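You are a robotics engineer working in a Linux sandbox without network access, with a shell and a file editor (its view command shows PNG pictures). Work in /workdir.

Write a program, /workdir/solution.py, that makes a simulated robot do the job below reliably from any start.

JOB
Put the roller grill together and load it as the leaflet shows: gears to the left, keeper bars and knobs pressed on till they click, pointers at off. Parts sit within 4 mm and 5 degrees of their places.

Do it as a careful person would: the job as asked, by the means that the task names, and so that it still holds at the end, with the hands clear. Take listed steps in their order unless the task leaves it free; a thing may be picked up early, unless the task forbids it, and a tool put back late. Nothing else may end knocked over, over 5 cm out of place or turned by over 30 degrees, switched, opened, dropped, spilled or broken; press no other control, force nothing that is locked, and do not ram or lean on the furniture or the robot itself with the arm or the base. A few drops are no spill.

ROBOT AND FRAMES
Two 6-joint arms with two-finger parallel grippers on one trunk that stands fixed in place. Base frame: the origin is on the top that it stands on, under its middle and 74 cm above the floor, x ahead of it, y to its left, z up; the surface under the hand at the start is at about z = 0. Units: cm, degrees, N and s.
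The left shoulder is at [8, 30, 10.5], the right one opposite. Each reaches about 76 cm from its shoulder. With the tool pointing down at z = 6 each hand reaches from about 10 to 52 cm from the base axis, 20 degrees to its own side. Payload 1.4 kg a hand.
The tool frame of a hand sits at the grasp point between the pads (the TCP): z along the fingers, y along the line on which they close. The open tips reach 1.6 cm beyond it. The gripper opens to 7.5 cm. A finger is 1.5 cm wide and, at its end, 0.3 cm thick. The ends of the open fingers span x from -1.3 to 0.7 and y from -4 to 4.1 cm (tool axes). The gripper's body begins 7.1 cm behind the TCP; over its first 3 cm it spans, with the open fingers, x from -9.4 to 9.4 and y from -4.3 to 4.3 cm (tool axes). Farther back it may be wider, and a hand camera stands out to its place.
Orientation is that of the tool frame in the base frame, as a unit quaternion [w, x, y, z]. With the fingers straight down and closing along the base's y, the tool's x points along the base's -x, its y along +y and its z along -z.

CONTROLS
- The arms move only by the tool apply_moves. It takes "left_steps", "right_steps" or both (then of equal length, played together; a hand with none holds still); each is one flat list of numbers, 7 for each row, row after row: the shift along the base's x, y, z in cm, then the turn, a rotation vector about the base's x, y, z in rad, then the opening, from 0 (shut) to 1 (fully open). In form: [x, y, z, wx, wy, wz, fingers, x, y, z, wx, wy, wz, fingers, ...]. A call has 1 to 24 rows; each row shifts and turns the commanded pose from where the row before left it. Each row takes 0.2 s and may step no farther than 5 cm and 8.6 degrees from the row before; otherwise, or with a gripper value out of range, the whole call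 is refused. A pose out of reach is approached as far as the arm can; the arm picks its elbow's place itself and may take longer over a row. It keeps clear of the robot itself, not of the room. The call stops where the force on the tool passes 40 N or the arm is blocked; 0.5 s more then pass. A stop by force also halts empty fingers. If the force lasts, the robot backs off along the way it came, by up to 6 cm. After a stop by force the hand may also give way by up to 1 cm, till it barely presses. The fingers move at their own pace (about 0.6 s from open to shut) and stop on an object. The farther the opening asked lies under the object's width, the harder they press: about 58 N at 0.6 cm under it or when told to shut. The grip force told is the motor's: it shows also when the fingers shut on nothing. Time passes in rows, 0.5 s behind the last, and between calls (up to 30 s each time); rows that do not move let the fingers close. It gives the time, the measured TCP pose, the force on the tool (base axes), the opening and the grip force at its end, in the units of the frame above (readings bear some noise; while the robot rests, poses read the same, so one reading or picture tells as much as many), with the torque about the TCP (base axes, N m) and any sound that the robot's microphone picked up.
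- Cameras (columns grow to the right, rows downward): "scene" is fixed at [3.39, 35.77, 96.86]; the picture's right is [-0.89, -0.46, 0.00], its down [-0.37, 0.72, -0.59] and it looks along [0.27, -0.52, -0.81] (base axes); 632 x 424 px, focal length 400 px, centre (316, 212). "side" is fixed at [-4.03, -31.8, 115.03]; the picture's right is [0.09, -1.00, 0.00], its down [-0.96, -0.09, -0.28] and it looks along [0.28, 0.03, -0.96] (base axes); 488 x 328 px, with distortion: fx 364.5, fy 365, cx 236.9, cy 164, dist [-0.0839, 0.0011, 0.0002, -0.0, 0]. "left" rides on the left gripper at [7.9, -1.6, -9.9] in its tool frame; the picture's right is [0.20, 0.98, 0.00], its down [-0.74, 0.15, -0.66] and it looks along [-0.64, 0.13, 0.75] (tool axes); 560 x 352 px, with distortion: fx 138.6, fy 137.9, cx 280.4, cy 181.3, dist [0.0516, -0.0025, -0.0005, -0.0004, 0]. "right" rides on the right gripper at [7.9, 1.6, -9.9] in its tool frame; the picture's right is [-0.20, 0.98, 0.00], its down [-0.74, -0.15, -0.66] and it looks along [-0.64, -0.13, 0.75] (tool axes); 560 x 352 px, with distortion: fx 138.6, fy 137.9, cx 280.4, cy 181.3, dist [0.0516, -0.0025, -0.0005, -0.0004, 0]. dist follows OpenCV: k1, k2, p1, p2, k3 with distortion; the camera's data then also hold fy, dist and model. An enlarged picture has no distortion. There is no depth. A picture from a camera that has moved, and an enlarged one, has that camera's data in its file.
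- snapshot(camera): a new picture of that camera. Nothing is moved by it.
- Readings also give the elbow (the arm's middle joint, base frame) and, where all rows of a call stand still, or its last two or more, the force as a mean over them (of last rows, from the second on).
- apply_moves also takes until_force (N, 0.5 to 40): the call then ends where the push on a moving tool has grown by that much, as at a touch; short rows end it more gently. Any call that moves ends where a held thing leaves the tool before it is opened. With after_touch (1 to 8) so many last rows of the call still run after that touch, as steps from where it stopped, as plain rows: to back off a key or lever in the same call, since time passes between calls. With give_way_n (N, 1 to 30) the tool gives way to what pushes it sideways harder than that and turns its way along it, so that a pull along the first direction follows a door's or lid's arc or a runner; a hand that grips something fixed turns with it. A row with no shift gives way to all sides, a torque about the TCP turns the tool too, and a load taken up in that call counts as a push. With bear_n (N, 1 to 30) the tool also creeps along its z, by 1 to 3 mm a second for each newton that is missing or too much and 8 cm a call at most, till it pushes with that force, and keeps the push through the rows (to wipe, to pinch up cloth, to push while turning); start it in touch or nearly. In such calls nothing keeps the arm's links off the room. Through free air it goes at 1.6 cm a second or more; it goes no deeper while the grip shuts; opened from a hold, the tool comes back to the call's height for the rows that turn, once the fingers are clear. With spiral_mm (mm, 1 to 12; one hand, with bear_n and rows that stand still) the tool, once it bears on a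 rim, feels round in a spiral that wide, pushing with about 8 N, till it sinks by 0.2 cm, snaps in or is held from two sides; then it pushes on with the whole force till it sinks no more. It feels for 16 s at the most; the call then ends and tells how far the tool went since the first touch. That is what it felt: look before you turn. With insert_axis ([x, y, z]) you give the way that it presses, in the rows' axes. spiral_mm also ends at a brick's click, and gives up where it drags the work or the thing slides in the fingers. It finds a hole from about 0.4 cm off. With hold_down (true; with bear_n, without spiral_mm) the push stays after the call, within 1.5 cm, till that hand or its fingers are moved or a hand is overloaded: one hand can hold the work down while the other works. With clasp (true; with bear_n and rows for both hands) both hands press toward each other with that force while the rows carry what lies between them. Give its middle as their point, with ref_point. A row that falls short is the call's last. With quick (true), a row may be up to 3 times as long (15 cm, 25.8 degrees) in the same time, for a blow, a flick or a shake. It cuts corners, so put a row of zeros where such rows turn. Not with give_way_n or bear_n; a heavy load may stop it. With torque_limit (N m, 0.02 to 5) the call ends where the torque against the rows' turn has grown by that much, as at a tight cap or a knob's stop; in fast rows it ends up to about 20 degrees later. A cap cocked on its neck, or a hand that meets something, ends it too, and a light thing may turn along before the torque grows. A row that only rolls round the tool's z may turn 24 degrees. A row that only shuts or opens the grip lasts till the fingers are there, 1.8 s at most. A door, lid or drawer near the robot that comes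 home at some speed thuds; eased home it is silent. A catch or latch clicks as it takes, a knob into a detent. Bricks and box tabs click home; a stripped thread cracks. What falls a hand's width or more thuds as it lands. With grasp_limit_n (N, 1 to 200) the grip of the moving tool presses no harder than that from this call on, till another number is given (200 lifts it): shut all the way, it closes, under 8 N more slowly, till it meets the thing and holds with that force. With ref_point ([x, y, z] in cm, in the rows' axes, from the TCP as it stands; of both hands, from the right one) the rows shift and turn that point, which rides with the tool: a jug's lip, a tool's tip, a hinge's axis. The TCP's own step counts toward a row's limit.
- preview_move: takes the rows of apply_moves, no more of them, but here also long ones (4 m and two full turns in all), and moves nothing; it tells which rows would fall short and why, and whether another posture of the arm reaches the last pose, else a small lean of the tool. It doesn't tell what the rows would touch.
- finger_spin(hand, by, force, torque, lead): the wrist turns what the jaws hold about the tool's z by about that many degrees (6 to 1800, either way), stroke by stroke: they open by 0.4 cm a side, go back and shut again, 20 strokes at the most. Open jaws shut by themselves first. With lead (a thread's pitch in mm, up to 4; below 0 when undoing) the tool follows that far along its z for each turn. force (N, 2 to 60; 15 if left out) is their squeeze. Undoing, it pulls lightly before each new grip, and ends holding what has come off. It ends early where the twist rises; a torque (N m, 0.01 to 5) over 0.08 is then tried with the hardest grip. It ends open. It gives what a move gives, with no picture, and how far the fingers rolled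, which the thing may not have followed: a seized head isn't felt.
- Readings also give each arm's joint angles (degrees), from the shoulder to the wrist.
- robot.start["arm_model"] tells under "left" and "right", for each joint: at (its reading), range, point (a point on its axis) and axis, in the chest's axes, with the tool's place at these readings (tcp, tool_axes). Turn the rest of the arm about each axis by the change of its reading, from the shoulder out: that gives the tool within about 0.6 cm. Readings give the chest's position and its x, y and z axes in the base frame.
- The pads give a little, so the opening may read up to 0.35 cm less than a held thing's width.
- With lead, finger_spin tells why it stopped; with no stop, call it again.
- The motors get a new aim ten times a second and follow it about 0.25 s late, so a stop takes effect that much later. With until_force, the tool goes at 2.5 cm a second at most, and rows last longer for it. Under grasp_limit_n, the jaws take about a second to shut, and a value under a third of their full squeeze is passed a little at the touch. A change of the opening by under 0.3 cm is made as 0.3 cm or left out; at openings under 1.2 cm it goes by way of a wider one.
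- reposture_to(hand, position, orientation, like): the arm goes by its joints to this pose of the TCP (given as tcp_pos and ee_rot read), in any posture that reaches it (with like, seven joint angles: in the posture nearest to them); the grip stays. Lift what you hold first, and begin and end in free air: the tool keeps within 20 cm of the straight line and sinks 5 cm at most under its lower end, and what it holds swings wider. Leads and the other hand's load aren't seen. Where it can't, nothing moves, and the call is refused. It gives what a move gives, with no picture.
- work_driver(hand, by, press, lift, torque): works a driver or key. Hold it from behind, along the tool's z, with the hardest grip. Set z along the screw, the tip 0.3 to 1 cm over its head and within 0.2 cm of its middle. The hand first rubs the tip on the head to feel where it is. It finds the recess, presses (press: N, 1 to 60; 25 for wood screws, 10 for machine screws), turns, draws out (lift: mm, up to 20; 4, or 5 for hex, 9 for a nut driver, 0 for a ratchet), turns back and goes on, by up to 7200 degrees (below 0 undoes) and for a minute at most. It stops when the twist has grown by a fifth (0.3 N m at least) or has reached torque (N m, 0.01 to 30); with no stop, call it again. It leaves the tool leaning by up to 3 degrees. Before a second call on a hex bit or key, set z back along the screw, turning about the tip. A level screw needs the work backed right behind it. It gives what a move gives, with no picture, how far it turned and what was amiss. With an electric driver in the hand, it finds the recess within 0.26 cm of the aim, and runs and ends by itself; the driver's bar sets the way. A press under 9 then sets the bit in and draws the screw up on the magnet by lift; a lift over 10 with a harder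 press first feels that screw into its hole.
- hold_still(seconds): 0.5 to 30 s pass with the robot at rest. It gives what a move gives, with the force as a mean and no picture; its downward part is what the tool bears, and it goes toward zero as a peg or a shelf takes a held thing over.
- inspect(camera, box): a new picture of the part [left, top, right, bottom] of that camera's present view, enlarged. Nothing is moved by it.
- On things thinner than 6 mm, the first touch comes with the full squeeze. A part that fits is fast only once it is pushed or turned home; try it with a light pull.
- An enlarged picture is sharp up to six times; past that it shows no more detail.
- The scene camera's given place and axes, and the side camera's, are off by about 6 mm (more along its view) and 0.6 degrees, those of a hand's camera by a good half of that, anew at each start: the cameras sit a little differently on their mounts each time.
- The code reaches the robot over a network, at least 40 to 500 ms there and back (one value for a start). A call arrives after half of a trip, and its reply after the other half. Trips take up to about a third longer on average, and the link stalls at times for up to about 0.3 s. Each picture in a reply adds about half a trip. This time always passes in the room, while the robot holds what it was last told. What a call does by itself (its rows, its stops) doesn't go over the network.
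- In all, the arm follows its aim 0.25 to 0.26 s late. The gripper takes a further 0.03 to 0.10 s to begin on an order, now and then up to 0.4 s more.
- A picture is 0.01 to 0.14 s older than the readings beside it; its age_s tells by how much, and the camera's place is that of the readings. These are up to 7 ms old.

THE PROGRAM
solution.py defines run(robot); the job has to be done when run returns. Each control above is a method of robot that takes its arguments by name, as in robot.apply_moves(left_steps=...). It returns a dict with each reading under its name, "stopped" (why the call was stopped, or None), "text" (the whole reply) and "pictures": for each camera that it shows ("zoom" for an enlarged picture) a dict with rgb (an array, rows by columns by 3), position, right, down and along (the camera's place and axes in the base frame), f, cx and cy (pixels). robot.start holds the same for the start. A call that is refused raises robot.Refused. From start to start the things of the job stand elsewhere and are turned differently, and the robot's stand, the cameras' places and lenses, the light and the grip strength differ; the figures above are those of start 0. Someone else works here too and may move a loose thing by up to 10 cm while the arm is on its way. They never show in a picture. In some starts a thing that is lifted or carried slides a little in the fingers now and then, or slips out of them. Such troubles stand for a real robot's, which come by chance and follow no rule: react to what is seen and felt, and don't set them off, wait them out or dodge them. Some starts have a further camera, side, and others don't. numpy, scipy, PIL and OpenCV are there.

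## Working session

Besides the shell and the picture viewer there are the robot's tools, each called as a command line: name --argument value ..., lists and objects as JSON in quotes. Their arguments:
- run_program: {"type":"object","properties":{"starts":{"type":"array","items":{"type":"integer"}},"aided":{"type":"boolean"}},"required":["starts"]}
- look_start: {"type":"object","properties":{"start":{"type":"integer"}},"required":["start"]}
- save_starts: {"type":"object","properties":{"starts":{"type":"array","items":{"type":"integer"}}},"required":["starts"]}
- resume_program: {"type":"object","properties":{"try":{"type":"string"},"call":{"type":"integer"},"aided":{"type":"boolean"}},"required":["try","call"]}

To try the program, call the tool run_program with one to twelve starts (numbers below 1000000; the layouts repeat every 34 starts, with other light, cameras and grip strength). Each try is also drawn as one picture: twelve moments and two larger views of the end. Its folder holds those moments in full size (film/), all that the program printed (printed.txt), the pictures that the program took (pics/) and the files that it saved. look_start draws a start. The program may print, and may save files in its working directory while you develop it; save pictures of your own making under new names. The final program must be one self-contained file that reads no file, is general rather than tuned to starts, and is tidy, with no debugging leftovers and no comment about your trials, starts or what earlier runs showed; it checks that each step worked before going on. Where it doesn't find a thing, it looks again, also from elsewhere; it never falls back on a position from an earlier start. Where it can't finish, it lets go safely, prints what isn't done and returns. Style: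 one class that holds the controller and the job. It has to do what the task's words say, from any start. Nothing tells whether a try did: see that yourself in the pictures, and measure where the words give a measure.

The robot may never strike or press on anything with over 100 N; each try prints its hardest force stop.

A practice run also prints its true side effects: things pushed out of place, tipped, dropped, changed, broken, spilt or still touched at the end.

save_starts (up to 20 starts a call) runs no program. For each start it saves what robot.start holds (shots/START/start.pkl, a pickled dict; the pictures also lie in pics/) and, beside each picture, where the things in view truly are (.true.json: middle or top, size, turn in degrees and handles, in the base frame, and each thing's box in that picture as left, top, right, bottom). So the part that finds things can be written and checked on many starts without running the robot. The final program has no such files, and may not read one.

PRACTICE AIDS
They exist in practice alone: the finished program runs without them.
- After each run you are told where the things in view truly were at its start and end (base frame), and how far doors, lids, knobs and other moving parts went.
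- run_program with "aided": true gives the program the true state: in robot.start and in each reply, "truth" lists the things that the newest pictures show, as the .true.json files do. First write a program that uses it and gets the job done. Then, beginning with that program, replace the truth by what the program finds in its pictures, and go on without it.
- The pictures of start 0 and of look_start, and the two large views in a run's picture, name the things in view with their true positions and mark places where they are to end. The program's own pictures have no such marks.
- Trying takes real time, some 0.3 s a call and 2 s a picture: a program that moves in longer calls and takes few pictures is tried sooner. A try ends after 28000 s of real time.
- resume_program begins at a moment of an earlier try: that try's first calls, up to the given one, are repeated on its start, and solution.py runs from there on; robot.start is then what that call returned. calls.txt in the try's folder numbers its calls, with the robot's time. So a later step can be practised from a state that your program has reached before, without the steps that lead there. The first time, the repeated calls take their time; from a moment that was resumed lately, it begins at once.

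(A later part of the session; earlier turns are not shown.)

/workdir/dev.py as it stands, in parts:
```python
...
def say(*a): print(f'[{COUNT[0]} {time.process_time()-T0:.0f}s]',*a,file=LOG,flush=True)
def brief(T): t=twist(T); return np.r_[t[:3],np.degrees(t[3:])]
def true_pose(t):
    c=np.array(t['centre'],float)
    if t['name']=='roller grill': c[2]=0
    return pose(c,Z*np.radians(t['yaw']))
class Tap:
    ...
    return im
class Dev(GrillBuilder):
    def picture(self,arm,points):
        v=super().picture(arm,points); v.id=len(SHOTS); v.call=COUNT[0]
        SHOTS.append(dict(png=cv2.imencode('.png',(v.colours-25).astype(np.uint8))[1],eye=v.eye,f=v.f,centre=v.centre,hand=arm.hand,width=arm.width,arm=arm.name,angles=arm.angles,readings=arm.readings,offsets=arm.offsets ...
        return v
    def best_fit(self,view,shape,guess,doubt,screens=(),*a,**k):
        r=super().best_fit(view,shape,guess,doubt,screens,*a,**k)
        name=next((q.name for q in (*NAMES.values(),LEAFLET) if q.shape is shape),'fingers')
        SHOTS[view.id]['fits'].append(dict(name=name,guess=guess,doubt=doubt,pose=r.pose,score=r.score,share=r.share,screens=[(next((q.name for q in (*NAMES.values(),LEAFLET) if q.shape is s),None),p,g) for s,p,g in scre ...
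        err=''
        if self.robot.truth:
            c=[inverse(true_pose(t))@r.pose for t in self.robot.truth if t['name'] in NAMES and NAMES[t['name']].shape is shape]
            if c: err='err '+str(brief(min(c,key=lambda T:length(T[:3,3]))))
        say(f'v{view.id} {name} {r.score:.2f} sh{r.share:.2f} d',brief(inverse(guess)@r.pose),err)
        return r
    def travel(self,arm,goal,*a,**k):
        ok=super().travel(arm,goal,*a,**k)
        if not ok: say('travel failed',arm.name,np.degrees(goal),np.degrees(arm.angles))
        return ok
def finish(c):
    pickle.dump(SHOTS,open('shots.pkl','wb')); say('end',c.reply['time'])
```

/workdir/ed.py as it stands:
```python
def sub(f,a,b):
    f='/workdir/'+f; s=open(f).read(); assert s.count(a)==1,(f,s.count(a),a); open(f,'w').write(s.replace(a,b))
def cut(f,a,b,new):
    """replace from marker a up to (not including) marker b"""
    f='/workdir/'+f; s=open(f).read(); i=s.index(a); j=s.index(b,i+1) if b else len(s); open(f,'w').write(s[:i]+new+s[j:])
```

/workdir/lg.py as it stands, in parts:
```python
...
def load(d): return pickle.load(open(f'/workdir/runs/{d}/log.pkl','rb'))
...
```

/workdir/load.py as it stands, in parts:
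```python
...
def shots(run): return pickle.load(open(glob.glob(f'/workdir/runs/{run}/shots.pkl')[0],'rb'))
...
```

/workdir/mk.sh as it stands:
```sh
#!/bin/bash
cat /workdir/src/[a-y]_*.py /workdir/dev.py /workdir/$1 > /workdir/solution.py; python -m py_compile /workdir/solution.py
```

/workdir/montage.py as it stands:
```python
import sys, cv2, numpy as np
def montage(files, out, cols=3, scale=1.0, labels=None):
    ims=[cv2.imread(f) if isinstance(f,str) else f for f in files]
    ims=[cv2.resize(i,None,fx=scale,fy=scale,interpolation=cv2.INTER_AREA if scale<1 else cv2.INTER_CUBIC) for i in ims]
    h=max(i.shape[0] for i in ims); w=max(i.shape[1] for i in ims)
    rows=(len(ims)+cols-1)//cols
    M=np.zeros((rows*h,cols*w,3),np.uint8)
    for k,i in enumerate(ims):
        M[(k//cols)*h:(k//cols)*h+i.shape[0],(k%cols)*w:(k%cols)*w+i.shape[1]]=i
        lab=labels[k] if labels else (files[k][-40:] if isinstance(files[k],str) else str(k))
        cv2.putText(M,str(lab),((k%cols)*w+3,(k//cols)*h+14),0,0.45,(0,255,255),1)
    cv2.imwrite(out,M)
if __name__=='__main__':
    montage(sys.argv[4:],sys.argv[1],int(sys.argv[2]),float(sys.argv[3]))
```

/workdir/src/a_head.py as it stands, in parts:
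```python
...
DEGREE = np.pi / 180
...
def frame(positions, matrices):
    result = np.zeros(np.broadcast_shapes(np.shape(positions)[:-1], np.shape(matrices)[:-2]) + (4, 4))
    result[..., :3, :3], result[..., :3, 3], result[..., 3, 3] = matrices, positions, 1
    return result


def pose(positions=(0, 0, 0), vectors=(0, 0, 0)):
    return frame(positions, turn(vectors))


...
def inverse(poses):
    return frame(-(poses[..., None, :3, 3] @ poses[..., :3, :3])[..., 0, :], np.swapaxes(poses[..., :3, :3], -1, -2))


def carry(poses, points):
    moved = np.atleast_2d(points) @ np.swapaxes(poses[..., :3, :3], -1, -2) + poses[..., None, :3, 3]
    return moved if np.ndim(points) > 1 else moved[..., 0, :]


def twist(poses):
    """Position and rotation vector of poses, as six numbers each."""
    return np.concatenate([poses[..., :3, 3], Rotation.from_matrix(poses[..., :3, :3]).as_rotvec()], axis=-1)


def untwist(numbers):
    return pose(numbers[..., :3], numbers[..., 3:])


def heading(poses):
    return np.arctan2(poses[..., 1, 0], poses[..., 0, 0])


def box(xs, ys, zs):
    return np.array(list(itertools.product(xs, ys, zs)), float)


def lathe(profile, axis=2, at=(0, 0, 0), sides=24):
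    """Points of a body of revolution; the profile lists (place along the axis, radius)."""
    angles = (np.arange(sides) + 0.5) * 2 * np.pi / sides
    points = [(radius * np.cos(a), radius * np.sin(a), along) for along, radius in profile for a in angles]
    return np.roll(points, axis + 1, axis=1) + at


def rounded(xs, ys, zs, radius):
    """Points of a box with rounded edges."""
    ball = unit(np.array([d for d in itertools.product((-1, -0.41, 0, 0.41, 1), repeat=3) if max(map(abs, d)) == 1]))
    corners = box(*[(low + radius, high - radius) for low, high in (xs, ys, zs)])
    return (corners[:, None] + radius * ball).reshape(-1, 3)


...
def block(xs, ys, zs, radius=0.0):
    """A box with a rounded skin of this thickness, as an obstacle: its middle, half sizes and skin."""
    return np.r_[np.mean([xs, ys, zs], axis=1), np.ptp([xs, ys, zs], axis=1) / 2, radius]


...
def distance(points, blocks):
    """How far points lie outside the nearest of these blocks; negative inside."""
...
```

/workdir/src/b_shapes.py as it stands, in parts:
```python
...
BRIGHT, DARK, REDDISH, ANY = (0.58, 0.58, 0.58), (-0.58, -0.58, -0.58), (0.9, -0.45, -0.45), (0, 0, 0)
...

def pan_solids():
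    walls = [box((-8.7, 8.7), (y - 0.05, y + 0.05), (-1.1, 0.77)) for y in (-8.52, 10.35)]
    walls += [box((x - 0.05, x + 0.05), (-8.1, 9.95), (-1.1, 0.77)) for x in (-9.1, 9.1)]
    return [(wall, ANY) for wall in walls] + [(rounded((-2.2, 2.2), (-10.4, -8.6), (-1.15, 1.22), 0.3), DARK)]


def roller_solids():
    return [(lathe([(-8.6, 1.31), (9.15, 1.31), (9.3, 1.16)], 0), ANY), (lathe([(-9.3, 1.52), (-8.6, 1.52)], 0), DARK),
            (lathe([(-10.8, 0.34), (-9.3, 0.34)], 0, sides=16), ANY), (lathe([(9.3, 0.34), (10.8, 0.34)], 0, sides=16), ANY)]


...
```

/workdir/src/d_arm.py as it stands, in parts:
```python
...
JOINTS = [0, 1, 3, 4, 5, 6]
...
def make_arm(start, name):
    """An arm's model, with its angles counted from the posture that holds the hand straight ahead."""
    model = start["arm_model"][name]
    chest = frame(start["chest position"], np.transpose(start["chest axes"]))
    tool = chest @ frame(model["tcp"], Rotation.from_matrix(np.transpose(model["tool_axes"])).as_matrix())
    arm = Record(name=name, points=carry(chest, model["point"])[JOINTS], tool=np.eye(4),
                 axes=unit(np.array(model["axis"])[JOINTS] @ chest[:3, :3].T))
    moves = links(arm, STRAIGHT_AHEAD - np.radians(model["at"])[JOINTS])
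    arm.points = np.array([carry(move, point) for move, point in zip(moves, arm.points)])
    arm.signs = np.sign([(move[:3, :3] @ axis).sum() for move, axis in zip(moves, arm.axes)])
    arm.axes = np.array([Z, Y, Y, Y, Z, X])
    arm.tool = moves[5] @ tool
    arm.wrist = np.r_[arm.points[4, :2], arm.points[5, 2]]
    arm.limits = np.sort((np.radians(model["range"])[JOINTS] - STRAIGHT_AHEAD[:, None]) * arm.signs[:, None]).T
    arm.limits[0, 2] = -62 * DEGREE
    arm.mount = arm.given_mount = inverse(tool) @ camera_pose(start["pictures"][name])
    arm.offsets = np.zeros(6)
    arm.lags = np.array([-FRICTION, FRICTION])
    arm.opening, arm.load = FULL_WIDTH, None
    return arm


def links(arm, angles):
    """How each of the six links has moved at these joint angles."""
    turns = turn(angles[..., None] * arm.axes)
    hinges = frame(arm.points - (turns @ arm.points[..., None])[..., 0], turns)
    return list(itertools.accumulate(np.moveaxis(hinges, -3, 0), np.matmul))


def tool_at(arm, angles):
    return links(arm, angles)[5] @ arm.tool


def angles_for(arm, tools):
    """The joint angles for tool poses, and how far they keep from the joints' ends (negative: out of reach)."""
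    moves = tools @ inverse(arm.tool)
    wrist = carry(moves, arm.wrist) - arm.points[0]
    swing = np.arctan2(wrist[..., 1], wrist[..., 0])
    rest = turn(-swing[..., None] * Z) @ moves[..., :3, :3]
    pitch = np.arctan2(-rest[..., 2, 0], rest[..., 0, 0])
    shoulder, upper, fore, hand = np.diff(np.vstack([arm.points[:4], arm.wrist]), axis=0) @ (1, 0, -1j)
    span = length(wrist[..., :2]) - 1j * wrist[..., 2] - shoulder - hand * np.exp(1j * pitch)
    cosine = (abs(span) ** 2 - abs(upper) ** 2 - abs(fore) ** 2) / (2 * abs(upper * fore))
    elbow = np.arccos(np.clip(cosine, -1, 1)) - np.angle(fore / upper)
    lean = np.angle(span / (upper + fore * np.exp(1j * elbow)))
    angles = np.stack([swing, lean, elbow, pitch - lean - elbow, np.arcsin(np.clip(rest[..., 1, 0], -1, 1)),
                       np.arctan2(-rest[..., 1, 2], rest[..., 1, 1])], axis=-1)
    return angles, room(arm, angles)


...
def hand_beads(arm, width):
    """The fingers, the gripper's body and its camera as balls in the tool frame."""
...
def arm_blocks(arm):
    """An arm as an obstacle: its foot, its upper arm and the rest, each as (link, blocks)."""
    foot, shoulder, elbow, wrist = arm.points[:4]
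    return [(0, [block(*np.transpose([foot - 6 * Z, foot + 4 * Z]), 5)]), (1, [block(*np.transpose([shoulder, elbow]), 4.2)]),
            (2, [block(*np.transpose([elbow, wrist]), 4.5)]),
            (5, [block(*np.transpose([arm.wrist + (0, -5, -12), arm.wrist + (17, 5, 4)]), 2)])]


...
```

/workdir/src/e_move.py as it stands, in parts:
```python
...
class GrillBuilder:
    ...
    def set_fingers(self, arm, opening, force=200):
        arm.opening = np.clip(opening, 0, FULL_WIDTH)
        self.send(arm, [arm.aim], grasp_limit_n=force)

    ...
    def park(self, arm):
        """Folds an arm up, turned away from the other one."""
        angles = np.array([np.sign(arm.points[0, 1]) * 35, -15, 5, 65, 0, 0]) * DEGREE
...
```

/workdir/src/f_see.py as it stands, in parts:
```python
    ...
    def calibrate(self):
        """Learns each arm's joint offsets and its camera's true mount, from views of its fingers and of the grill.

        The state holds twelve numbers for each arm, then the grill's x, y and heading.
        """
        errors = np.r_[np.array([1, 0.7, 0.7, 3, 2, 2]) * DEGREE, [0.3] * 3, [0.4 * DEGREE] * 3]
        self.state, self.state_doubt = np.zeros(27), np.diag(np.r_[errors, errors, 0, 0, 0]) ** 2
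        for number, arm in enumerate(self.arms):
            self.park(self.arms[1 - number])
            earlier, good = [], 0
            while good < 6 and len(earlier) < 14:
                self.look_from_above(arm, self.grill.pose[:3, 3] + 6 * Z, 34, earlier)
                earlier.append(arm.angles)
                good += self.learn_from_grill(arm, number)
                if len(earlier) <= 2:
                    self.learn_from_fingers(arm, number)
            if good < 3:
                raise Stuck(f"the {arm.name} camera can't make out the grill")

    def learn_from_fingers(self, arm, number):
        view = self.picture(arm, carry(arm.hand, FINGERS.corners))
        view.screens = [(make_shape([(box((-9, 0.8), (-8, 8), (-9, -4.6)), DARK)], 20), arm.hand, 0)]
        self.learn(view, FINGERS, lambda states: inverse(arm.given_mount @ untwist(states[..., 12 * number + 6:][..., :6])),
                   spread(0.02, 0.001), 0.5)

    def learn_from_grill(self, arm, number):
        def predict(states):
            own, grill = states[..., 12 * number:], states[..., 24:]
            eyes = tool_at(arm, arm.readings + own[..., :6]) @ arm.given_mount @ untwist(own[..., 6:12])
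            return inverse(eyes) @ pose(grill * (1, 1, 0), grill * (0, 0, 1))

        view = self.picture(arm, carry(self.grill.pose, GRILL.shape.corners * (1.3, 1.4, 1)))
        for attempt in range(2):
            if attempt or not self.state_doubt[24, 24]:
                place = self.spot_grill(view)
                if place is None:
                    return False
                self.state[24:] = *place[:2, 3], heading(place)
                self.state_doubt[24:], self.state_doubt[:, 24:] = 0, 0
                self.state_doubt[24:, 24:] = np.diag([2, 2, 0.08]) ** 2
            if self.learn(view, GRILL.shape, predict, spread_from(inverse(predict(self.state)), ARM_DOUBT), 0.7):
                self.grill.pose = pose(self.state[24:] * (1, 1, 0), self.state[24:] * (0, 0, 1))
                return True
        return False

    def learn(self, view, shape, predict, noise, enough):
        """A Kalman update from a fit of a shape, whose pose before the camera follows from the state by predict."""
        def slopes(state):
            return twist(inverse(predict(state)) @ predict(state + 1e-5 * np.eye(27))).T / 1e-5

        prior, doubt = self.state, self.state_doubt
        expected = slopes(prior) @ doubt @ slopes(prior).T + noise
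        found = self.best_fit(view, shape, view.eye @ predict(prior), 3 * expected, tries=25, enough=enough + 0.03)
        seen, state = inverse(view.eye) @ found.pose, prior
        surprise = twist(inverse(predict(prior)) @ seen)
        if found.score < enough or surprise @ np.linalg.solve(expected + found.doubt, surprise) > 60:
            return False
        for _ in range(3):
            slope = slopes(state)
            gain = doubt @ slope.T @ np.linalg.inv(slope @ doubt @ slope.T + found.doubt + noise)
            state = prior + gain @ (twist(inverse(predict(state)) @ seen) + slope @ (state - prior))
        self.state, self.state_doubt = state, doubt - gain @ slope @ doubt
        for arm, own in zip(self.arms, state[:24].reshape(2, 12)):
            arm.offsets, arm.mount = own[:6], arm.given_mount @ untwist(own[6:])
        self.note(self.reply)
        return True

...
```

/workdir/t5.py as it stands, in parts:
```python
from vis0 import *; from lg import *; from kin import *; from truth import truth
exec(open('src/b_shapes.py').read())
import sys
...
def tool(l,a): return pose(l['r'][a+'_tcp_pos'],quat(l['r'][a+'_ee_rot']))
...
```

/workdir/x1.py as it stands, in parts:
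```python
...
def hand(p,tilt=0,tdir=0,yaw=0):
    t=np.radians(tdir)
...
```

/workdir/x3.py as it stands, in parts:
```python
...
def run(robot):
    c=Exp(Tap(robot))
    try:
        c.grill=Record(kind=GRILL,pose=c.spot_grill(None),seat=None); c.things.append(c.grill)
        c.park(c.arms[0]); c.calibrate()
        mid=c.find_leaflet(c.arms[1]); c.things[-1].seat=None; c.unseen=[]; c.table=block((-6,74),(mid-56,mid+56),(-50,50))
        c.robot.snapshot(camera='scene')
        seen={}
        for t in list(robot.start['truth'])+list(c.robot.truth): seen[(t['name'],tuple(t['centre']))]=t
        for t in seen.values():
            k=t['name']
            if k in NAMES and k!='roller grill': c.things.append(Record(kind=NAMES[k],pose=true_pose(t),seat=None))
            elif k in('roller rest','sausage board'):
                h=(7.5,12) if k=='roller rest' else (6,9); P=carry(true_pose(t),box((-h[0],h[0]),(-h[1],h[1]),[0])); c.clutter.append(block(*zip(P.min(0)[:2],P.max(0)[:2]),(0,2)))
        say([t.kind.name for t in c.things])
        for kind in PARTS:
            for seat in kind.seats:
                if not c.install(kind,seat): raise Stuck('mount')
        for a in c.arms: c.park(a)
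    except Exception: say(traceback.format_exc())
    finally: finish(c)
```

```bash
cd /workdir
python - <<'E'
from ed import *
sub('src/d_arm.py','''    arm = Record(name=name, points=carry(chest, model["point"])[JOINTS], tool=np.eye(4),''','''    arm = Record(name=name, points=carry(chest, model["point"])[JOINTS], offsets=np.zeros(6), shift=np.zeros(3),''')
sub('src/d_arm.py','''    arm.offsets = np.zeros(6)\n''','')
sub('src/d_arm.py','''    return list(itertools.accumulate(np.moveaxis(hinges, -3, 0), np.matmul))''','''    hinges[..., 0, :3, 3] += arm.shift
    return list(itertools.accumulate(np.moveaxis(hinges, -3, 0), np.matmul))''')
sub('src/d_arm.py','''carry(moves, arm.wrist) - arm.points[0]''','''carry(moves, arm.wrist) - arm.points[0] - arm.shift''')
f='src/f_see.py'
sub(f,'''Learns each arm's joint offsets and its camera's true mount, from views of its fingers and of the grill.

        The state holds twelve numbers for each arm, then the grill's x, y and heading.''','''Learns how each arm differs from its model, from views of its fingers and of the grill.

        For each arm the state holds the joints' offsets, the camera's offset on its mount and the foot's shift;
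        then come the grill's x, y and heading.''')
sub(f,'''[0.3] * 3, [0.4 * DEGREE] * 3]''','''0.3, 0.3, 0.4, [0.4 * DEGREE] * 3, 1, 1, 0.2]''')
sub(f,'np.zeros(27), np.diag','np.zeros(33), np.diag')
sub(f,'12 * number + 6:','15 * number + 6:')
sub(f,'states[..., 12 * number:], states[..., 24:]','states[..., 15 * number:], states[..., 30:]')
sub(f,'''            eyes = tool_at(arm, arm.readings + own[..., :6]) @ arm.given_mount @ untwist(own[..., 6:12])
''','''            hands = pose(own[..., 12:15] - arm.shift) @ tool_at(arm, arm.readings + own[..., :6])
            eyes = hands @ arm.given_mount @ untwist(own[..., 6:12])
''')
s=open(f).read().replace('state_doubt[24, 24]','state_doubt[30, 30]').replace('24:','30:').replace('np.eye(27)','np.eye(len(state))'); open(f,'w').write(s)
sub(f,'''state[:24].reshape(2, 12)):
            arm.offsets, arm.mount = own[:6], arm.given_mount @ untwist(own[6:])''','''state[:30].reshape(2, 15)):
            arm.offsets, arm.mount, arm.shift = own[:6], arm.given_mount @ untwist(own[6:12]), own[12:]''')
sub('dev.py',"c=[inverse(true_pose(t))@r.pose","c=[inverse(self.gauge@true_pose(t))@r.pose")
sub('dev.py',"class Dev(GrillBuilder):\n","""class Dev(GrillBuilder):
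    gauge=np.eye(4)
    def calibrate(self):
        super().calibrate()
        for o in self.state[:30].reshape(2,15): say('cal',np.degrees(o[:6]),o[6:9],o[12:])
        if self.robot.truth:
            g=[t for t in self.robot.truth if t['name']=='roller grill']
            if g: self.gauge=self.grill.pose@inverse(true_pose(g[0])); say('gauge',brief(self.gauge))
""")
sub('dev.py',"mount=arm.mount,","mount=arm.mount,gauge=self.gauge,")
sub('x3.py',"pose=true_pose(t),seat=None","pose=c.gauge@true_pose(t),seat=None")
E
python - <<'E'
exec(open('/workdir/load.py').read())
S=shots('014_start9'); im=cv2.imdecode(S[19]['png'],1)[:,:,::-1]; im2=cv2.imdecode(S[17]['png'],1)[:,:,::-1]
a=cv2.resize(im[20:200,200:420],None,fx=3.5,fy=3.5,interpolation=cv2.INTER_CUBIC); b=cv2.resize(im2[40:220,150:370],None,fx=3.5,fy=3.5,interpolation=cv2.INTER_CUBIC)
cv2.imwrite('m.png',np.hstack([a,b]))
E
```

```text
(no output)
```

View /workdir/m.png

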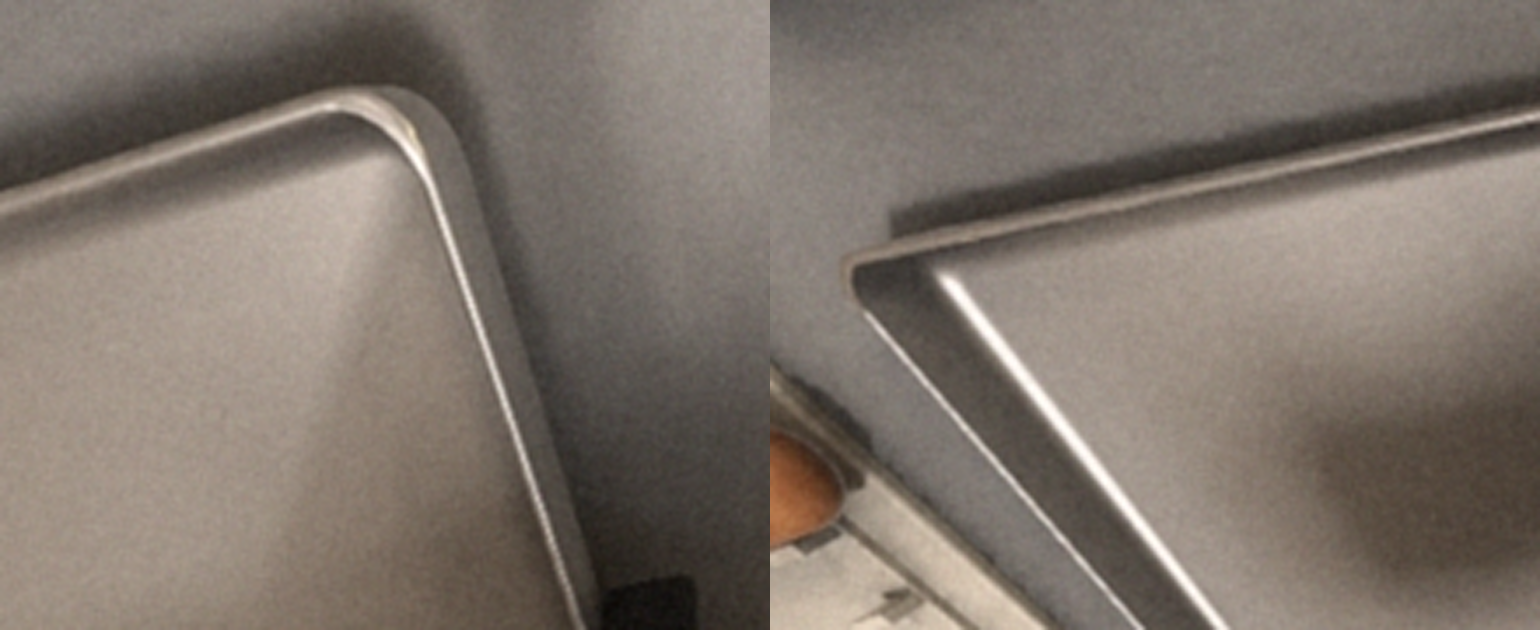

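```bash
cd /workdir; python - <<'E'
from ed import *
cut('src/b_shapes.py','def pan_solids','def roller_solids','''def pan_solids():
    corner = lathe([(-1.2, 0.5), (-1.08, 0.73), (-0.8, 0.9), (0.78, 0.9)])
    body = (box((-8.27, 8.27), (-7.7, 9.5), [0])[:, None] + corner).reshape(-1, 3)
    return [(body, ANY), (rounded((-2.2, 2.2), (-10.4, -8.6), (-1.15, 1.22), 0.3), DARK)]


''')
E
./mk.sh x3.py
```

```text
(no output)
```

run_program --starts '[9]' --aided true

```text
start 9: the program ran to its end; ended at 415 s after 243 calls; force stops 0; side effects: none; picture: runs/016_start9/film.png
truly, at the start (base frame, cm): roller grill middle [34.6, -3.8, 5.6], turned -98.0 degrees; drip pan middle [29.7, -32.3, 1.2], turned -89.0 degrees; steel roller middle [15.0, 29.6, 1.4], turned -98.0 degrees; steel roller middle [28.2, 25.9, 2.7], turned -94.0 degrees; steel roller middle [33.0, 25.5, 2.7], turned -94.0 degrees; steel roller middle [37.8, 25.2, 2.7], turned -94.0 degrees; steel roller middle [42.5, 24.8, 2.7], turned -94.0 degrees; bratwurst middle [49.4, -28.7, 2.1], turned 9.0 degrees; bratwurst middle [50.6, -55.3, 1.1], turned 165.0 degrees; bratwurst middle [50.7, -37.4, 2.1], turned 9.0 degrees; bratwurst middle [54.9, -48.4, 1.1], turned -153.0 degrees; keeper bar middle [29.5, -46.2, 0.7], turned -84.0 degrees; dial knob middle [54.1, 31.8, 1.0], turned -117.0 degrees; keeper bar middle [8.5, -52.6, 0.7], turned 54.0 degrees; dial knob middle [60.7, 38.3, 1.0], turned -22.0 degrees; roller rest middle [33.0, 25.5, 1.4], turned -94.0 degrees
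truly, at the end (base frame, cm): roller grill middle [34.6, -3.8, 5.6], turned -98.0 degrees; drip pan middle [33.5, -7.2, 2.4], turned -98.0 degrees; steel roller middle [15.0, 29.6, 1.4], turned -98.0 degrees; steel roller middle [37.6, -8.2, 7.8], turned -98.0 degrees; steel roller middle [41.2, -8.6, 7.8], turned -98.0 degrees; steel roller middle [34.0, -7.7, 7.8], turned -98.0 degrees; steel roller middle [30.5, -7.2, 7.8], turned -98.0 degrees; bratwurst middle [49.4, -28.7, 2.1], turned 9.0 degrees; bratwurst middle [50.6, -55.3, 1.1], turned 165.0 degrees; bratwurst middle [50.7, -37.4, 2.1], turned 9.0 degrees; bratwurst middle [54.9, -48.4, 1.1], turned -153.0 degrees; keeper bar middle [29.5, -46.2, 0.7], turned -84.0 degrees; dial knob middle [54.1, 31.8, 1.0], turned -117.0 degrees; keeper bar middle [8.5, -52.6, 0.7], turned 54.0 degrees; dial knob middle [60.7, 38.3, 1.0], turned -22.0 degrees; roller rest middle [32.9, 25.5, 1.4], turned -94.0 degrees
```

```bash
cd /workdir; tail -n +17 runs/016_start9/log.txt | cut -c1-150 | head -75; echo ...; tail -22 runs/016_start9/log.txt | cut -c1-150
```

```text
[40 2s] cal [-0.29  0.78 -0.65 -1.14 -0.19  1.9 ] [-0.1   0.16  0.54] [-1.3   0.15  0.12]
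[40 2s] cal [-1.22  0.61  0.77  5.63  1.66  0.89] [ 0.05  0.28 -0.56] [ 1.19 -0.36 -0.01]
[40 2s] gauge [-0.63  0.44  0.    0.    0.   -0.75]
[42 2s] v16 leaflet 0.86 sh0.60 d [ 2.24 -3.26  0.56  0.05  0.11 -1.24] 
[43 2s] ['grill', 'leaflet', 'drip pan', 'roller', 'roller', 'roller', 'roller', 'roller', 'bratwurst', 'bratwurst', 'bratwurst', 'bratwurst', 'keeper
[43 2s] PICK drip pan right 2.2 [ 28.65 -32.24   1.2 ] 
[46 2s] v17 drip pan 0.80 sh0.95 d [ 0.41 -0.35 -0.12 -0.97 -0.56 -0.02] err [ 0.41 -0.35 -0.12 -0.97 -0.56 -0.02]
[47 2s]  steer 1 calls miss 0.11/0.4 [-0.05 -0.01 -0.06 -0.23 -0.23  0.55] F [-0.3  1.3  0.3]
[48 2s] v18 drip pan 0.77 sh0.92 d [ 0.07 -0.11  0.07  0.37 -0.41  0.22] err [ 0.47 -0.46 -0.05 -0.6  -0.96  0.21]
[49 2s]  steer 1 calls miss 0.18/0.25 [ 0.1   0.12  0.18  0.41  0.14 -0.18] F [0.7 1.5 1.4]
[52 2s]  steer 3 calls miss 0.25/0.15 [-0.04 -0.24 -0.14 -0.82 -0.01  0.14] F [-4.   0.5  9. ]
[53 2s]  fingers 0 -> 2.07 56.8
[55 2s] v19 drip pan 0.77 sh0.78 d [-0.09 -0.15 -0.14 -1.4   0.59  0.94] err [ 0.41 -0.49  0.22 -3.51 -0.48  0.94]
[55 2s] MOUNT
[57 3s] v20 drip pan 0.78 sh0.78 d [-0.11  0.09 -0.14  0.12  0.4  -0.62] err [-0.13 -0.12 -0.34 -0.08  1.68  0.09]
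[57 3s] v20 grill 0.81 sh0.29 d [ 0.04 -0.33 -0.28 -0.43 -0.13  0.31] err [ 0.04 -0.33 -0.28 -0.43 -0.13  0.31]
[57 3s]  seat rel True [-0.92  0.39 13.43  0.35  1.81 -0.21]
[59 3s]  steer 2 calls miss 0.08/0.25 [ 0.06  0.01 -0.1   0.08  0.18 -0.15] F [1.  1.9 0.5]
[60 3s] v21 drip pan 0.80 sh0.77 d [ 0.18 -0.05  0.12 -0.52 -0.36 -0.11] err [ 0.21 -0.27  0.06 -0.88 -0.31  0.05]
[60 3s] v21 grill 0.79 sh0.18 d [ 0.05  0.14 -0.06 -0.01  0.07 -0.39] err [ 0.09 -0.19 -0.06 -0.01  0.07 -0.07]
[60 3s]  seat rel True [ 0.17 -0.14  9.93 -0.86 -0.38  0.12]
[62 3s]  steer 2 calls miss 0.09/0.1 [ 0.04  0.   -0.2  -0.16 -0.24  0.18] F [1.5 2.7 0.3]
[63 3s] v22 drip pan 0.79 sh0.76 d [ 0.01 -0.01  0.03 -0.07  0.14  0.09] err [ 0.09 -0.33 -0.04 -0.25 -0.03  0.19]
[63 3s] v22 grill 0.79 sh0.17 d [-0.1  -0.11 -0.11 -0.12  0.18  0.04] err [-0.01 -0.3  -0.11 -0.12  0.18 -0.04]
[63 3s]  seat rel True [ 0.11  0.07  8.98 -0.12 -0.2   0.23]
[67 3s]  steer 4 calls miss 0.13/0.08 [-0.12  0.01  0.07 -0.07  1.06 -0.03] F [ 1.4  2.1 -0.8]
[69 3s]  steer 2 calls miss 0.23/0.12 [ 0.17  0.14  0.1  -0.52 -1.12 -0.08] F [ 1.4  1.8 -1.8]
[71 3s]  steer 2 calls miss 0.06/0.12 [-0.03  0.04  0.02 -0.16  0.34 -0.15] F [ 2.2  2.8 -0.4]
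[73 3s]  steer 2 calls miss 0.12/0.12 [-0.09  0.02 -0.04 -0.63 -0.64  0.34] F [ 0.3  0.2 -0.2]
[74 3s]  steer 1 calls miss 0.08/0.12 [ 0.04  0.05  0.12  0.01 -0.05 -0.08] F [ 2.5  3.8 -1. ]
[76 3s]  steer 2 calls miss 0.07/0.12 [-0.    0.    0.14 -0.26 -0.7  -0.08] F [ 2.   2.6 -0.4]
[78 3s]  steer 2 calls miss 0.08/0.12 [-0.06  0.03  0.04  0.41  0.43  0.01] F [ 1.4  2.1 -1.1]
[80 3s]  steer 2 calls miss 0.09/0.12 [-0.01  0.04 -0.17 -0.17 -0.73 -0.09] F [ 0.9  1.3 -2.2]
[82 3s]  steer 2 calls miss 0.23/0.12 [-0.11  0.02  0.51 -0.1  -0.55 -0.09] F [ 2.   1.5 -1.7]
[84 3s]  steer 2 calls miss 0.12/0.12 [ 0.06  0.1  -0.03  0.05  0.04 -0.08] F [ 1.1  2.1 -1.5]
[86 3s]  steer 2 calls miss 0.11/0.12 [-0.09  0.06 -0.05 -0.44 -0.4   0.14] F [ 0.3  3.5 -1.8]
[87 3s]  steer 1 calls miss 0.09/0.12 [ 0.04 -0.03  0.06 -1.03 -1.03 -0.05] F [-0.8 -0.2 -0.8]
[89 3s]  steer 2 calls miss 0.20/0.12 [-0.16 -0.12  0.03 -0.08  0.31  0.04] F [-0.2 -1.   0.3]
[91 3s]  steer 2 calls miss 0.08/0.12 [-0.   -0.06  0.12 -0.26 -0.7   0.02] F [-1.2 -2.3  3.1]
[92 3s] v23 drip pan 0.79 sh0.47 d [ 0.07 -0.    0.09  0.22  0.28  0.06] err [ 0.33 -0.53 -0.12 -0.17 -0.24  0.04]
[92 3s] v23 grill 0.73 sh0.11 d [ 0.21 -0.13 -0.36 -0.2  -0.01  0.31] err [ 0.2  -0.43 -0.36 -0.2  -0.01  0.28]
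[92 3s]  seat rel True [-0.14  0.05  0.44  0.03 -0.23 -0.23]
[93 3s]  fingers 3.5300000000000002 -> 3.56 0.2
[95 5s] PICK roller left 2.6 [32.7  25.51  2.7 ] 
[100 5s] v24 roller 0.71 sh0.99 d [-0.17 -0.6  -0.02 -0.05 -0.36 -0.62] err [-0.17 -0.6  -0.02 -0.05 -0.36 -0.62]
[101 5s]  steer 1 calls miss 0.33/0.4 [-0.07  0.32 -0.09  0.44  0.07  0.12] F [-1.  -0.5  1.1]
[102 6s] v25 roller 0.69 sh1.00 d [-0.    0.22 -0.15 -0.08 -0.5   0.34] err [-0.16 -0.38 -0.17 -0.09 -0.86 -0.28]
[104 6s]  steer 2 calls miss 0.11/0.25 [ 0.04 -0.07 -0.15 -0.5  -0.64  0.01] F [ 0.9 -0.5  0.6]
[107 6s]  steer 3 calls miss 0.07/0.15 [-0.05  0.01  0.06  0.41  0.59  0.05] F [1.1 0.9 0. ]
[108 6s]  fingers 0 -> 2.51 56.6
[110 6s] v26 roller 0.68 sh0.72 d [ 0.02 -0.04  0.06  0.03  0.58 -0.29] err [ 0.02 -0.39 -0.02 -0.21 -0.02 -0.69]
[110 6s] MOUNT
[112 6s] v27 roller 0.70 sh0.72 d [ 0.02  0.01 -0.03 -0.01  0.09  0.15] err [ 0.07 -0.11 -0.13  9.6   0.56 -0.79]
[112 6s] v27 grill 0.81 sh0.39 d [-0.04  0.21 -0.07 -0.22 -0.35 -0.53] err [ 0.16 -0.22 -0.07 -0.22 -0.35 -0.25]
[112 6s]  seat rel True [-0.1  -0.55  8.44  9.81  1.01  0.43]
[115 6s]  steer 3 calls miss 0.12/0.25 [ 0.1   0.04 -0.07  0.49 -0.01 -0.2 ] F [ 3.4 -3.7  0.9]
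[116 6s] v28 roller 0.68 sh0.72 d [ 0.   -0.01  0.01  0.03 -0.03 -0.1 ] err [-0.11 -0.02  0.02 10.3  -0.41 -0.51]
[116 6s] v28 grill 0.79 sh0.33 d [-0.17  0.07  0.05 -0.33 -0.58  0.3 ] err [-0.   -0.15  0.05 -0.34 -0.58  0.05]
[116 6s]  seat rel True [ 0.39 -0.11  4.97 10.63  0.16 -0.62]
[121 6s]  steer 5 calls miss 0.38/0.1 [ 0.13  0.11  0.82  1.06 -1.39 -0.16] F [ 3.4 -3.1  0.5]
[122 7s] v29 roller 0.69 sh0.72 d [ 0.01  0.01 -0.02 -0.02  0.02  0.12] err [-0.09  0.01  0.1  10.71 -1.96  0.19]
[122 7s] v29 grill 0.81 sh0.35 d [ 0.09  0.09  0.06 -0.16 -0.69 -0.13] err [ 0.09 -0.06  0.06 -0.16 -0.69 -0.07]
[122 7s]  seat rel True [ 0.1   0.05  4.91 10.87 -1.26  0.2 ]
[126 7s]  steer 4 calls miss 0.16/0.08 [-0.12 -0.1  -0.13 -0.36 -0.28  0.06] F [ 0.3 -0.9 -3.3]
[128 7s]  steer 2 calls miss 0.22/0.12 [ 0.04  0.18  0.29 -0.23 -0.26  0.1 ] F [ 0.1 -0.5 -1. ]
[130 7s]  steer 2 calls miss 0.15/0.12 [ 0.04  0.13  0.02 -0.99  0.52 -0.  ] F [-2.   0.3 -0.4]
[132 7s]  steer 2 calls miss 0.15/0.12 [-0.07  0.04 -0.31 -0.48  0.33 -0.06] F [-0.9  0.1 -0.6]
[134 7s]  steer 2 calls miss 0.20/0.12 [ 0.01 -0.04 -0.43 -1.04  0.94 -0.18] F [-3.1  1.6 -0.2]
[136 7s]  steer 2 calls miss 0.10/0.12 [ 0.04 -0.02  0.13 -1.08  0.92 -0.09] F [-0.2  0.1  1.2]
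[137 7s]  steer 1 calls miss 0.07/0.12 [-0.03  0.02  0.11 -0.2  -0.14  0.25] F [ 3.  -3.1  0.5]
[138 7s] v30 roller 0.80 sh0.28 d [ 0.05 -0.01  0.01  0.03 -0.78 -0.21] err [ 0.09 -0.03  0.1   9.67 -1.58 -0.03]
[138 7s] v30 grill 0.81 sh0.33 d [ 0.05 -0.02  0.09 -0.26 -0.76  0.07] err [ 0.14 -0.08  0.09 -0.26 -0.76 -0.01]
[138 7s]  seat rel True [-0.01  0.01  0.1   9.93 -0.83 -0.09]
[139 7s]  fingers 3.22 -> 3.19 0.1
[141 8s] PICK roller left 0.9 [27.91 25.97  2.7 ] 
...
[232 13s]  steer 2 calls miss 0.11/0.12 [-0.09  0.01 -0.15 -0.34 -0.17  0.11] F [ 1.8 -2.9 -0.4]
[233 13s]  steer 1 calls miss 0.08/0.12 [ 0.    0.05  0.13 -0.41 -0.23  0.09] F [-0.4  1.2 -0.6]
[234 13s]  steer 1 calls miss 0.12/0.12 [-0.01  0.04  0.25 -0.86  0.31  0.09] F [-0.4  1.9 -1. ]
[236 13s]  steer 2 calls miss 0.15/0.12 [-0.12 -0.1   0.02 -0.06 -0.07  0.07] F [ 1.8 -0.4 -1.4]
[238 13s]  steer 2 calls miss 0.11/0.12 [ 0.05 -0.07  0.17 -0.26  0.16 -0.03] F [-1.4  2.3  1.3]
[239 13s] v51 roller 0.83 sh0.35 d [-0.01  0.01 -0.08  0.05  0.19  0.02] err [ 0.08 -0.15  0.05  9.9  -0.04 -0.4 ]
[239 13s] v51 grill 0.82 sh0.15 d [-0.16 -0.03 -0.07  0.11  0.52  0.12] err [ 0.11 -0.18 -0.07  0.11  0.52 -0.3 ]
[239 13s]  seat rel True [ 0.07 -0.01  0.27  9.79 -0.54 -0.06]
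[240 13s]  fingers 3.22 -> 3.19 0.0
[242 14s] PICK roller left 3.2 [14.76 29.84  1.4 ] 
[243 14s] STOP stopped in row 19 (left hand): the arm was blocked (arm near the robot's body); the commanded pose is now the measured one
[243 14s] TEXT left hand out of reach, approached as far as the arm can: row 18 (row 18: the arm would meet the robot's body; short by 0.3 cm and 0.0 
[243 14s] travel failed left [  7.53 -36.86  49.88  79.6  -12.59 106.43] [  4.31 -35.52  47.15  79.36 -11.39 102.4 ]
[243 14s] Traceback (most recent call last):
  File "solution.py", line 1121, in run
    if not c.install(kind,seat): raise Stuck('mount')
           ~~~~~~~~~^^^^^^^^^^^
  File "solution.py", line 1028, in install
    raise Stuck("pick")
TimeoutError: pick

[243 14s] end 414.5
```

```bash
cd /workdir; grep TEXT runs/016_start9/log.txt; ls runs/016_start9/film; python - <<'E'
import cv2
im=cv2.imread('/workdir/runs/016_start9/film.png'); print(im.shape)
E
```

```text
[243 14s] TEXT left hand out of reach, approached as far as the arm can: row 18 (row 18: the arm would meet the robot's body; short by 0.3 cm and 0.0 degrees)
00_0s.png
01_28s.png
02_48s.png
03_79s.png
04_100s.png
05_131s.png
06_154s.png
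07_194s.png
08_240s.png
09_298s.png
10_350s.png
11_415s.png
(1000, 1280, 3)
```

View /workdir/runs/016_start9/film.png

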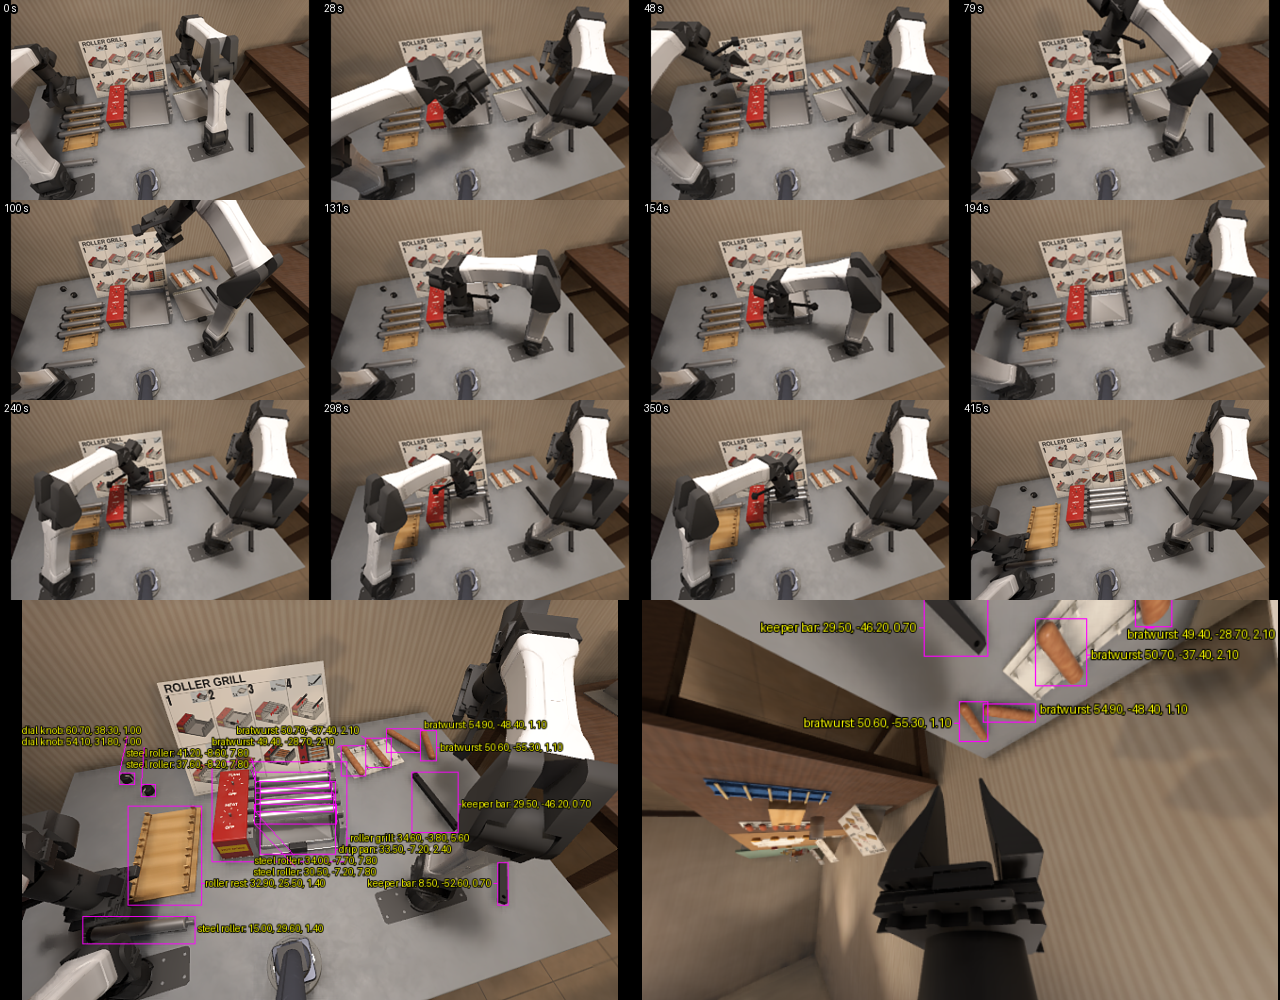

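```bash
cd /workdir; cat > x5.py <<'E'
def run(robot):
    c=Dev(Tap(robot)); out=[]
    try:
        c.unseen=[block((17, 75), (-200, 200), (0, 11.5))]
        for arm,sg in zip(c.arms,(1,-1)):
            c.park(c.arms[arm is c.arms[0]])
            q0=np.radians([sg*20,-15,30,65,0,0]); say(c.travel(arm,q0),arm.hand[:3,3])
            for w in (7.5,4.0):
                c.set_fingers(arm,w)
                k=0
                while k<130:
                    R=c.random; r=R.uniform(6,17); a=sg*0.35+R.uniform(-0.6,0.6)
                    T=pose((6+r*np.cos(a),sg*30+r*np.sin(a),R.uniform(1.5,11)),R.normal(0,0.3,3)*(1,1,0))@pose(vectors=Z*R.uniform(-np.pi,np.pi))@pose(vectors=Y*np.pi)
                    q,sp=angles_for(arm,T)
                    if sp<0.03: continue
                    k+=1
                    tools=tool_at(arm,np.linspace(arm.aim,q,6))
                    rows=np.c_[np.diff(tools[:, :3, 3], axis=0), twist(tools[1:] @ inverse(tools[:-1]))[:, 3:],np.full(5,w/7.5)]
                    t=robot.preview_move(**{arm.name+'_steps':rows.ravel().tolist()})
                    out.append(dict(arm=arm.name,w=w,q=q,q0=arm.aim,text=t['text'],keys=list(t)))
    except Exception: say(traceback.format_exc())
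    finally: pickle.dump(out,open('pv.pkl','wb')); finish(c)
E
./mk.sh x5.py
```

```text
(no output)
```

run_program --starts '[13]'

```text
start 13: the program ran to its end; ended at 120 s after 528 calls; force stops 0; side effects: none; picture: runs/017_start13/film.png
truly, at the start (base frame, cm): roller grill middle [36.7, -10.2, 5.6], turned -90.0 degrees; drip pan middle [32.8, -37.0, 1.2], turned -91.0 degrees; steel roller middle [21.4, 23.7, 2.7], turned -91.0 degrees; steel roller middle [26.2, 23.6, 2.7], turned -91.0 degrees; steel roller middle [31.0, 23.5, 2.7], turned -91.0 degrees; steel roller middle [35.8, 23.5, 2.7], turned -91.0 degrees; steel roller middle [40.6, 23.4, 2.7], turned -91.0 degrees; bratwurst middle [52.5, -33.9, 2.1], turned 0.0 degrees; bratwurst middle [52.5, -38.3, 2.1], turned 0.0 degrees; bratwurst middle [52.5, -42.7, 2.1], turned 0.0 degrees; bratwurst middle [60.1, -57.5, 1.1], turned -16.0 degrees; keeper bar middle [20.8, -49.6, 0.7], turned -92.0 degrees; dial knob middle [63.4, 26.9, 1.0], turned 140.0 degrees; keeper bar middle [18.3, -55.9, 0.7], turned 83.0 degrees; dial knob middle [47.5, 38.4, 1.0], turned -106.0 degrees; roller rest middle [31.0, 23.5, 1.4], turned -91.0 degrees
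truly, at the end (base frame, cm): roller grill middle [36.7, -10.2, 5.6], turned -90.0 degrees; drip pan middle [32.8, -37.0, 1.2], turned -91.0 degrees; steel roller middle [21.4, 23.7, 2.7], turned -91.0 degrees; steel roller middle [26.2, 23.6, 2.7], turned -91.0 degrees; steel roller middle [31.0, 23.5, 2.7], turned -91.0 degrees; steel roller middle [35.8, 23.5, 2.7], turned -91.0 degrees; steel roller middle [40.6, 23.4, 2.7], turned -91.0 degrees; bratwurst middle [52.5, -33.9, 2.1], turned 0.0 degrees; bratwurst middle [52.5, -38.3, 2.1], turned 0.0 degrees; bratwurst middle [52.5, -42.7, 2.1], turned 0.0 degrees; bratwurst middle [60.1, -57.5, 1.1], turned -16.0 degrees; keeper bar middle [20.8, -49.6, 0.7], turned -92.0 degrees; dial knob middle [63.4, 26.9, 1.0], turned 140.0 degrees; keeper bar middle [18.3, -55.9, 0.7], turned 83.0 degrees; dial knob middle [47.5, 38.4, 1.0], turned -106.0 degrees; sausage board middle [52.5, -40.5, 1.1], turned 0.0 degrees
```

```bash
cd /workdir; cat runs/017_start13/log.txt | cut -c1-200 | head; python - <<'E'
import pickle,re,collections
o=pickle.load(open('/workdir/runs/017_start13/pv.pkl','rb')); print(len(o),o[0]['keys'])
c=collections.Counter(re.sub(r'-?[\d.]+','#',d['text']) for d in o)
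for t,n in c.most_common(7): print(n,t[:420])
print([d['text'] for d in o if 'body' in d['text']][0])
E
```

```text
[2 0s] True [24.8  36.98 11.09]
[6 1s] True [ 25.06 -36.68  10.8 ]
[8 2s] end 93.6
520 ['stopped', 'text', 'every row is in reach', 'pictures']
248 every row is in reach
34 left hand would fall short: row #, # (row #: the arm would meet the robot's body; short by # cm and # degrees; no clear posture reaches the last pose from here)
33 right hand would fall short: row # (row #: the arm would meet the robot's body; short by # cm and # degrees; no clear posture reaches the last pose from here; it does with the tool turned by [#, #, #] degrees about the base axes)
31 left hand would fall short: row #, #, # (row #: the arm would meet the robot's body; short by # cm and # degrees; no clear posture reaches the last pose from here)
22 left hand would fall short: row # (row #: the arm would meet the robot's body; short by # cm and # degrees; no clear posture reaches the last pose from here; it does with the tool turned by [#, #, #] degrees about the base axes)
22 right hand would fall short: row #, # (row #: the arm would meet the robot's body; short by # cm and # degrees; no clear posture reaches the last pose from here)
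19 right hand would fall short: row #, #, # (row #: the arm would meet the robot's body; short by # cm and # degrees; no clear posture reaches the last pose from here; it does with the tool turned by [#, #, #] degrees about the base axes)
left hand would fall short: row 2, 3, 4, 5 (row 2: the arm would meet the robot's body; short by 1.8 cm and 8.0 degrees; no clear posture reaches the last pose from here)
```

```bash
cd /workdir; cat > t15.py <<'E'
exec(open('/workdir/load.py').read())
from scipy.optimize import differential_evolution
o=pickle.load(open('/workdir/runs/017_start13/pv.pkl','rb')); st=pickle.load(open('shots/13/start.pkl','rb'))
arms={n:make_arm(st,n) for n in('left','right')}; print(arms['left'].points,arms['left'].wrist,arms['left'].tool[:3,3])
F=[];Yy=[];P0=[];P1=[];Rr=[]
for d in o:
    if 'every' not in d['text'] and 'body' not in d['text']: continue
    arm=arms[d['arm']]; M=links(arm,d['q']); b=hand_beads(arm,d['w']); p=carry(M[5]@arm.tool,b[:,:3])
    p0=carry(inverse(M[0]),p)-arm.points[0]*(1,1,0); p1=carry(inverse(M[1]),p)-arm.points[1]
    P0.append(p0);P1.append(p1);Rr.append(b[:,3])
    g=[distance(carry(inverse(M[l]),p),bl)-b[:,3] for l,bl in arm_blocks(arm)[:2]]
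    F.append([x[s].min() for x in g for s in(slice(0,48),slice(48,80),slice(80,83),slice(83,84))]); Yy.append('body' in d['text'])
F=np.array(F);Yy=np.array(Yy); print(len(Yy),Yy.mean())
m=F.min(1)
for lo in range(-4,8): s=(m>=lo)&(m<lo+1); print(lo,s.sum(),Yy[s].sum())
def err(t): return ((F<t).any(1)!=Yy).sum()+0.01*np.abs(t).sum()
r=differential_evolution(err,[(-4,6)]*8,seed=1,tol=0,maxiter=300); print(r.x,r.fun)
print(F[((F<r.x).any(1)!=Yy)&Yy])
E
python t15.py
```

```text
[[ 6.01 30.    6.41]
 [ 8.01 30.   10.5 ]
 [ 8.01 29.99 36.9 ]
 [32.51 30.   42.9 ]
 [39.92 30.   46.85]
 [43.44 30.   42.9 ]] [39.92 30.   42.9 ] [56.54 30.01 38.49]
520 0.5230769230769231
-4 46 46
-3 46 46
-2 54 53
-1 56 46
0 54 16
1 58 0
2 49 1
3 23 0
4 30 0
5 22 0
6 15 0
7 3 0
[-0.   -0.    1.13 -0.    0.38  0.15 -0.55 -0.  ] 10.021965457641041
[[ 1.    1.29  2.32  6.39  1.43  0.45  0.41  5.26]
 [ 2.8   3.34  6.9   9.53  2.12  2.19  6.25  8.26]
 [ 9.03  9.21  2.24 12.71  8.32  8.02  0.25 11.27]
 [ 1.94  1.4   7.97  6.5   2.59  0.76  6.88  5.32]
 [10.23  9.58  1.38 11.7   9.91  8.44  0.24 10.49]
 [ 3.78  4.23  1.86  9.26  2.93  3.03 -0.33  8.  ]]
```

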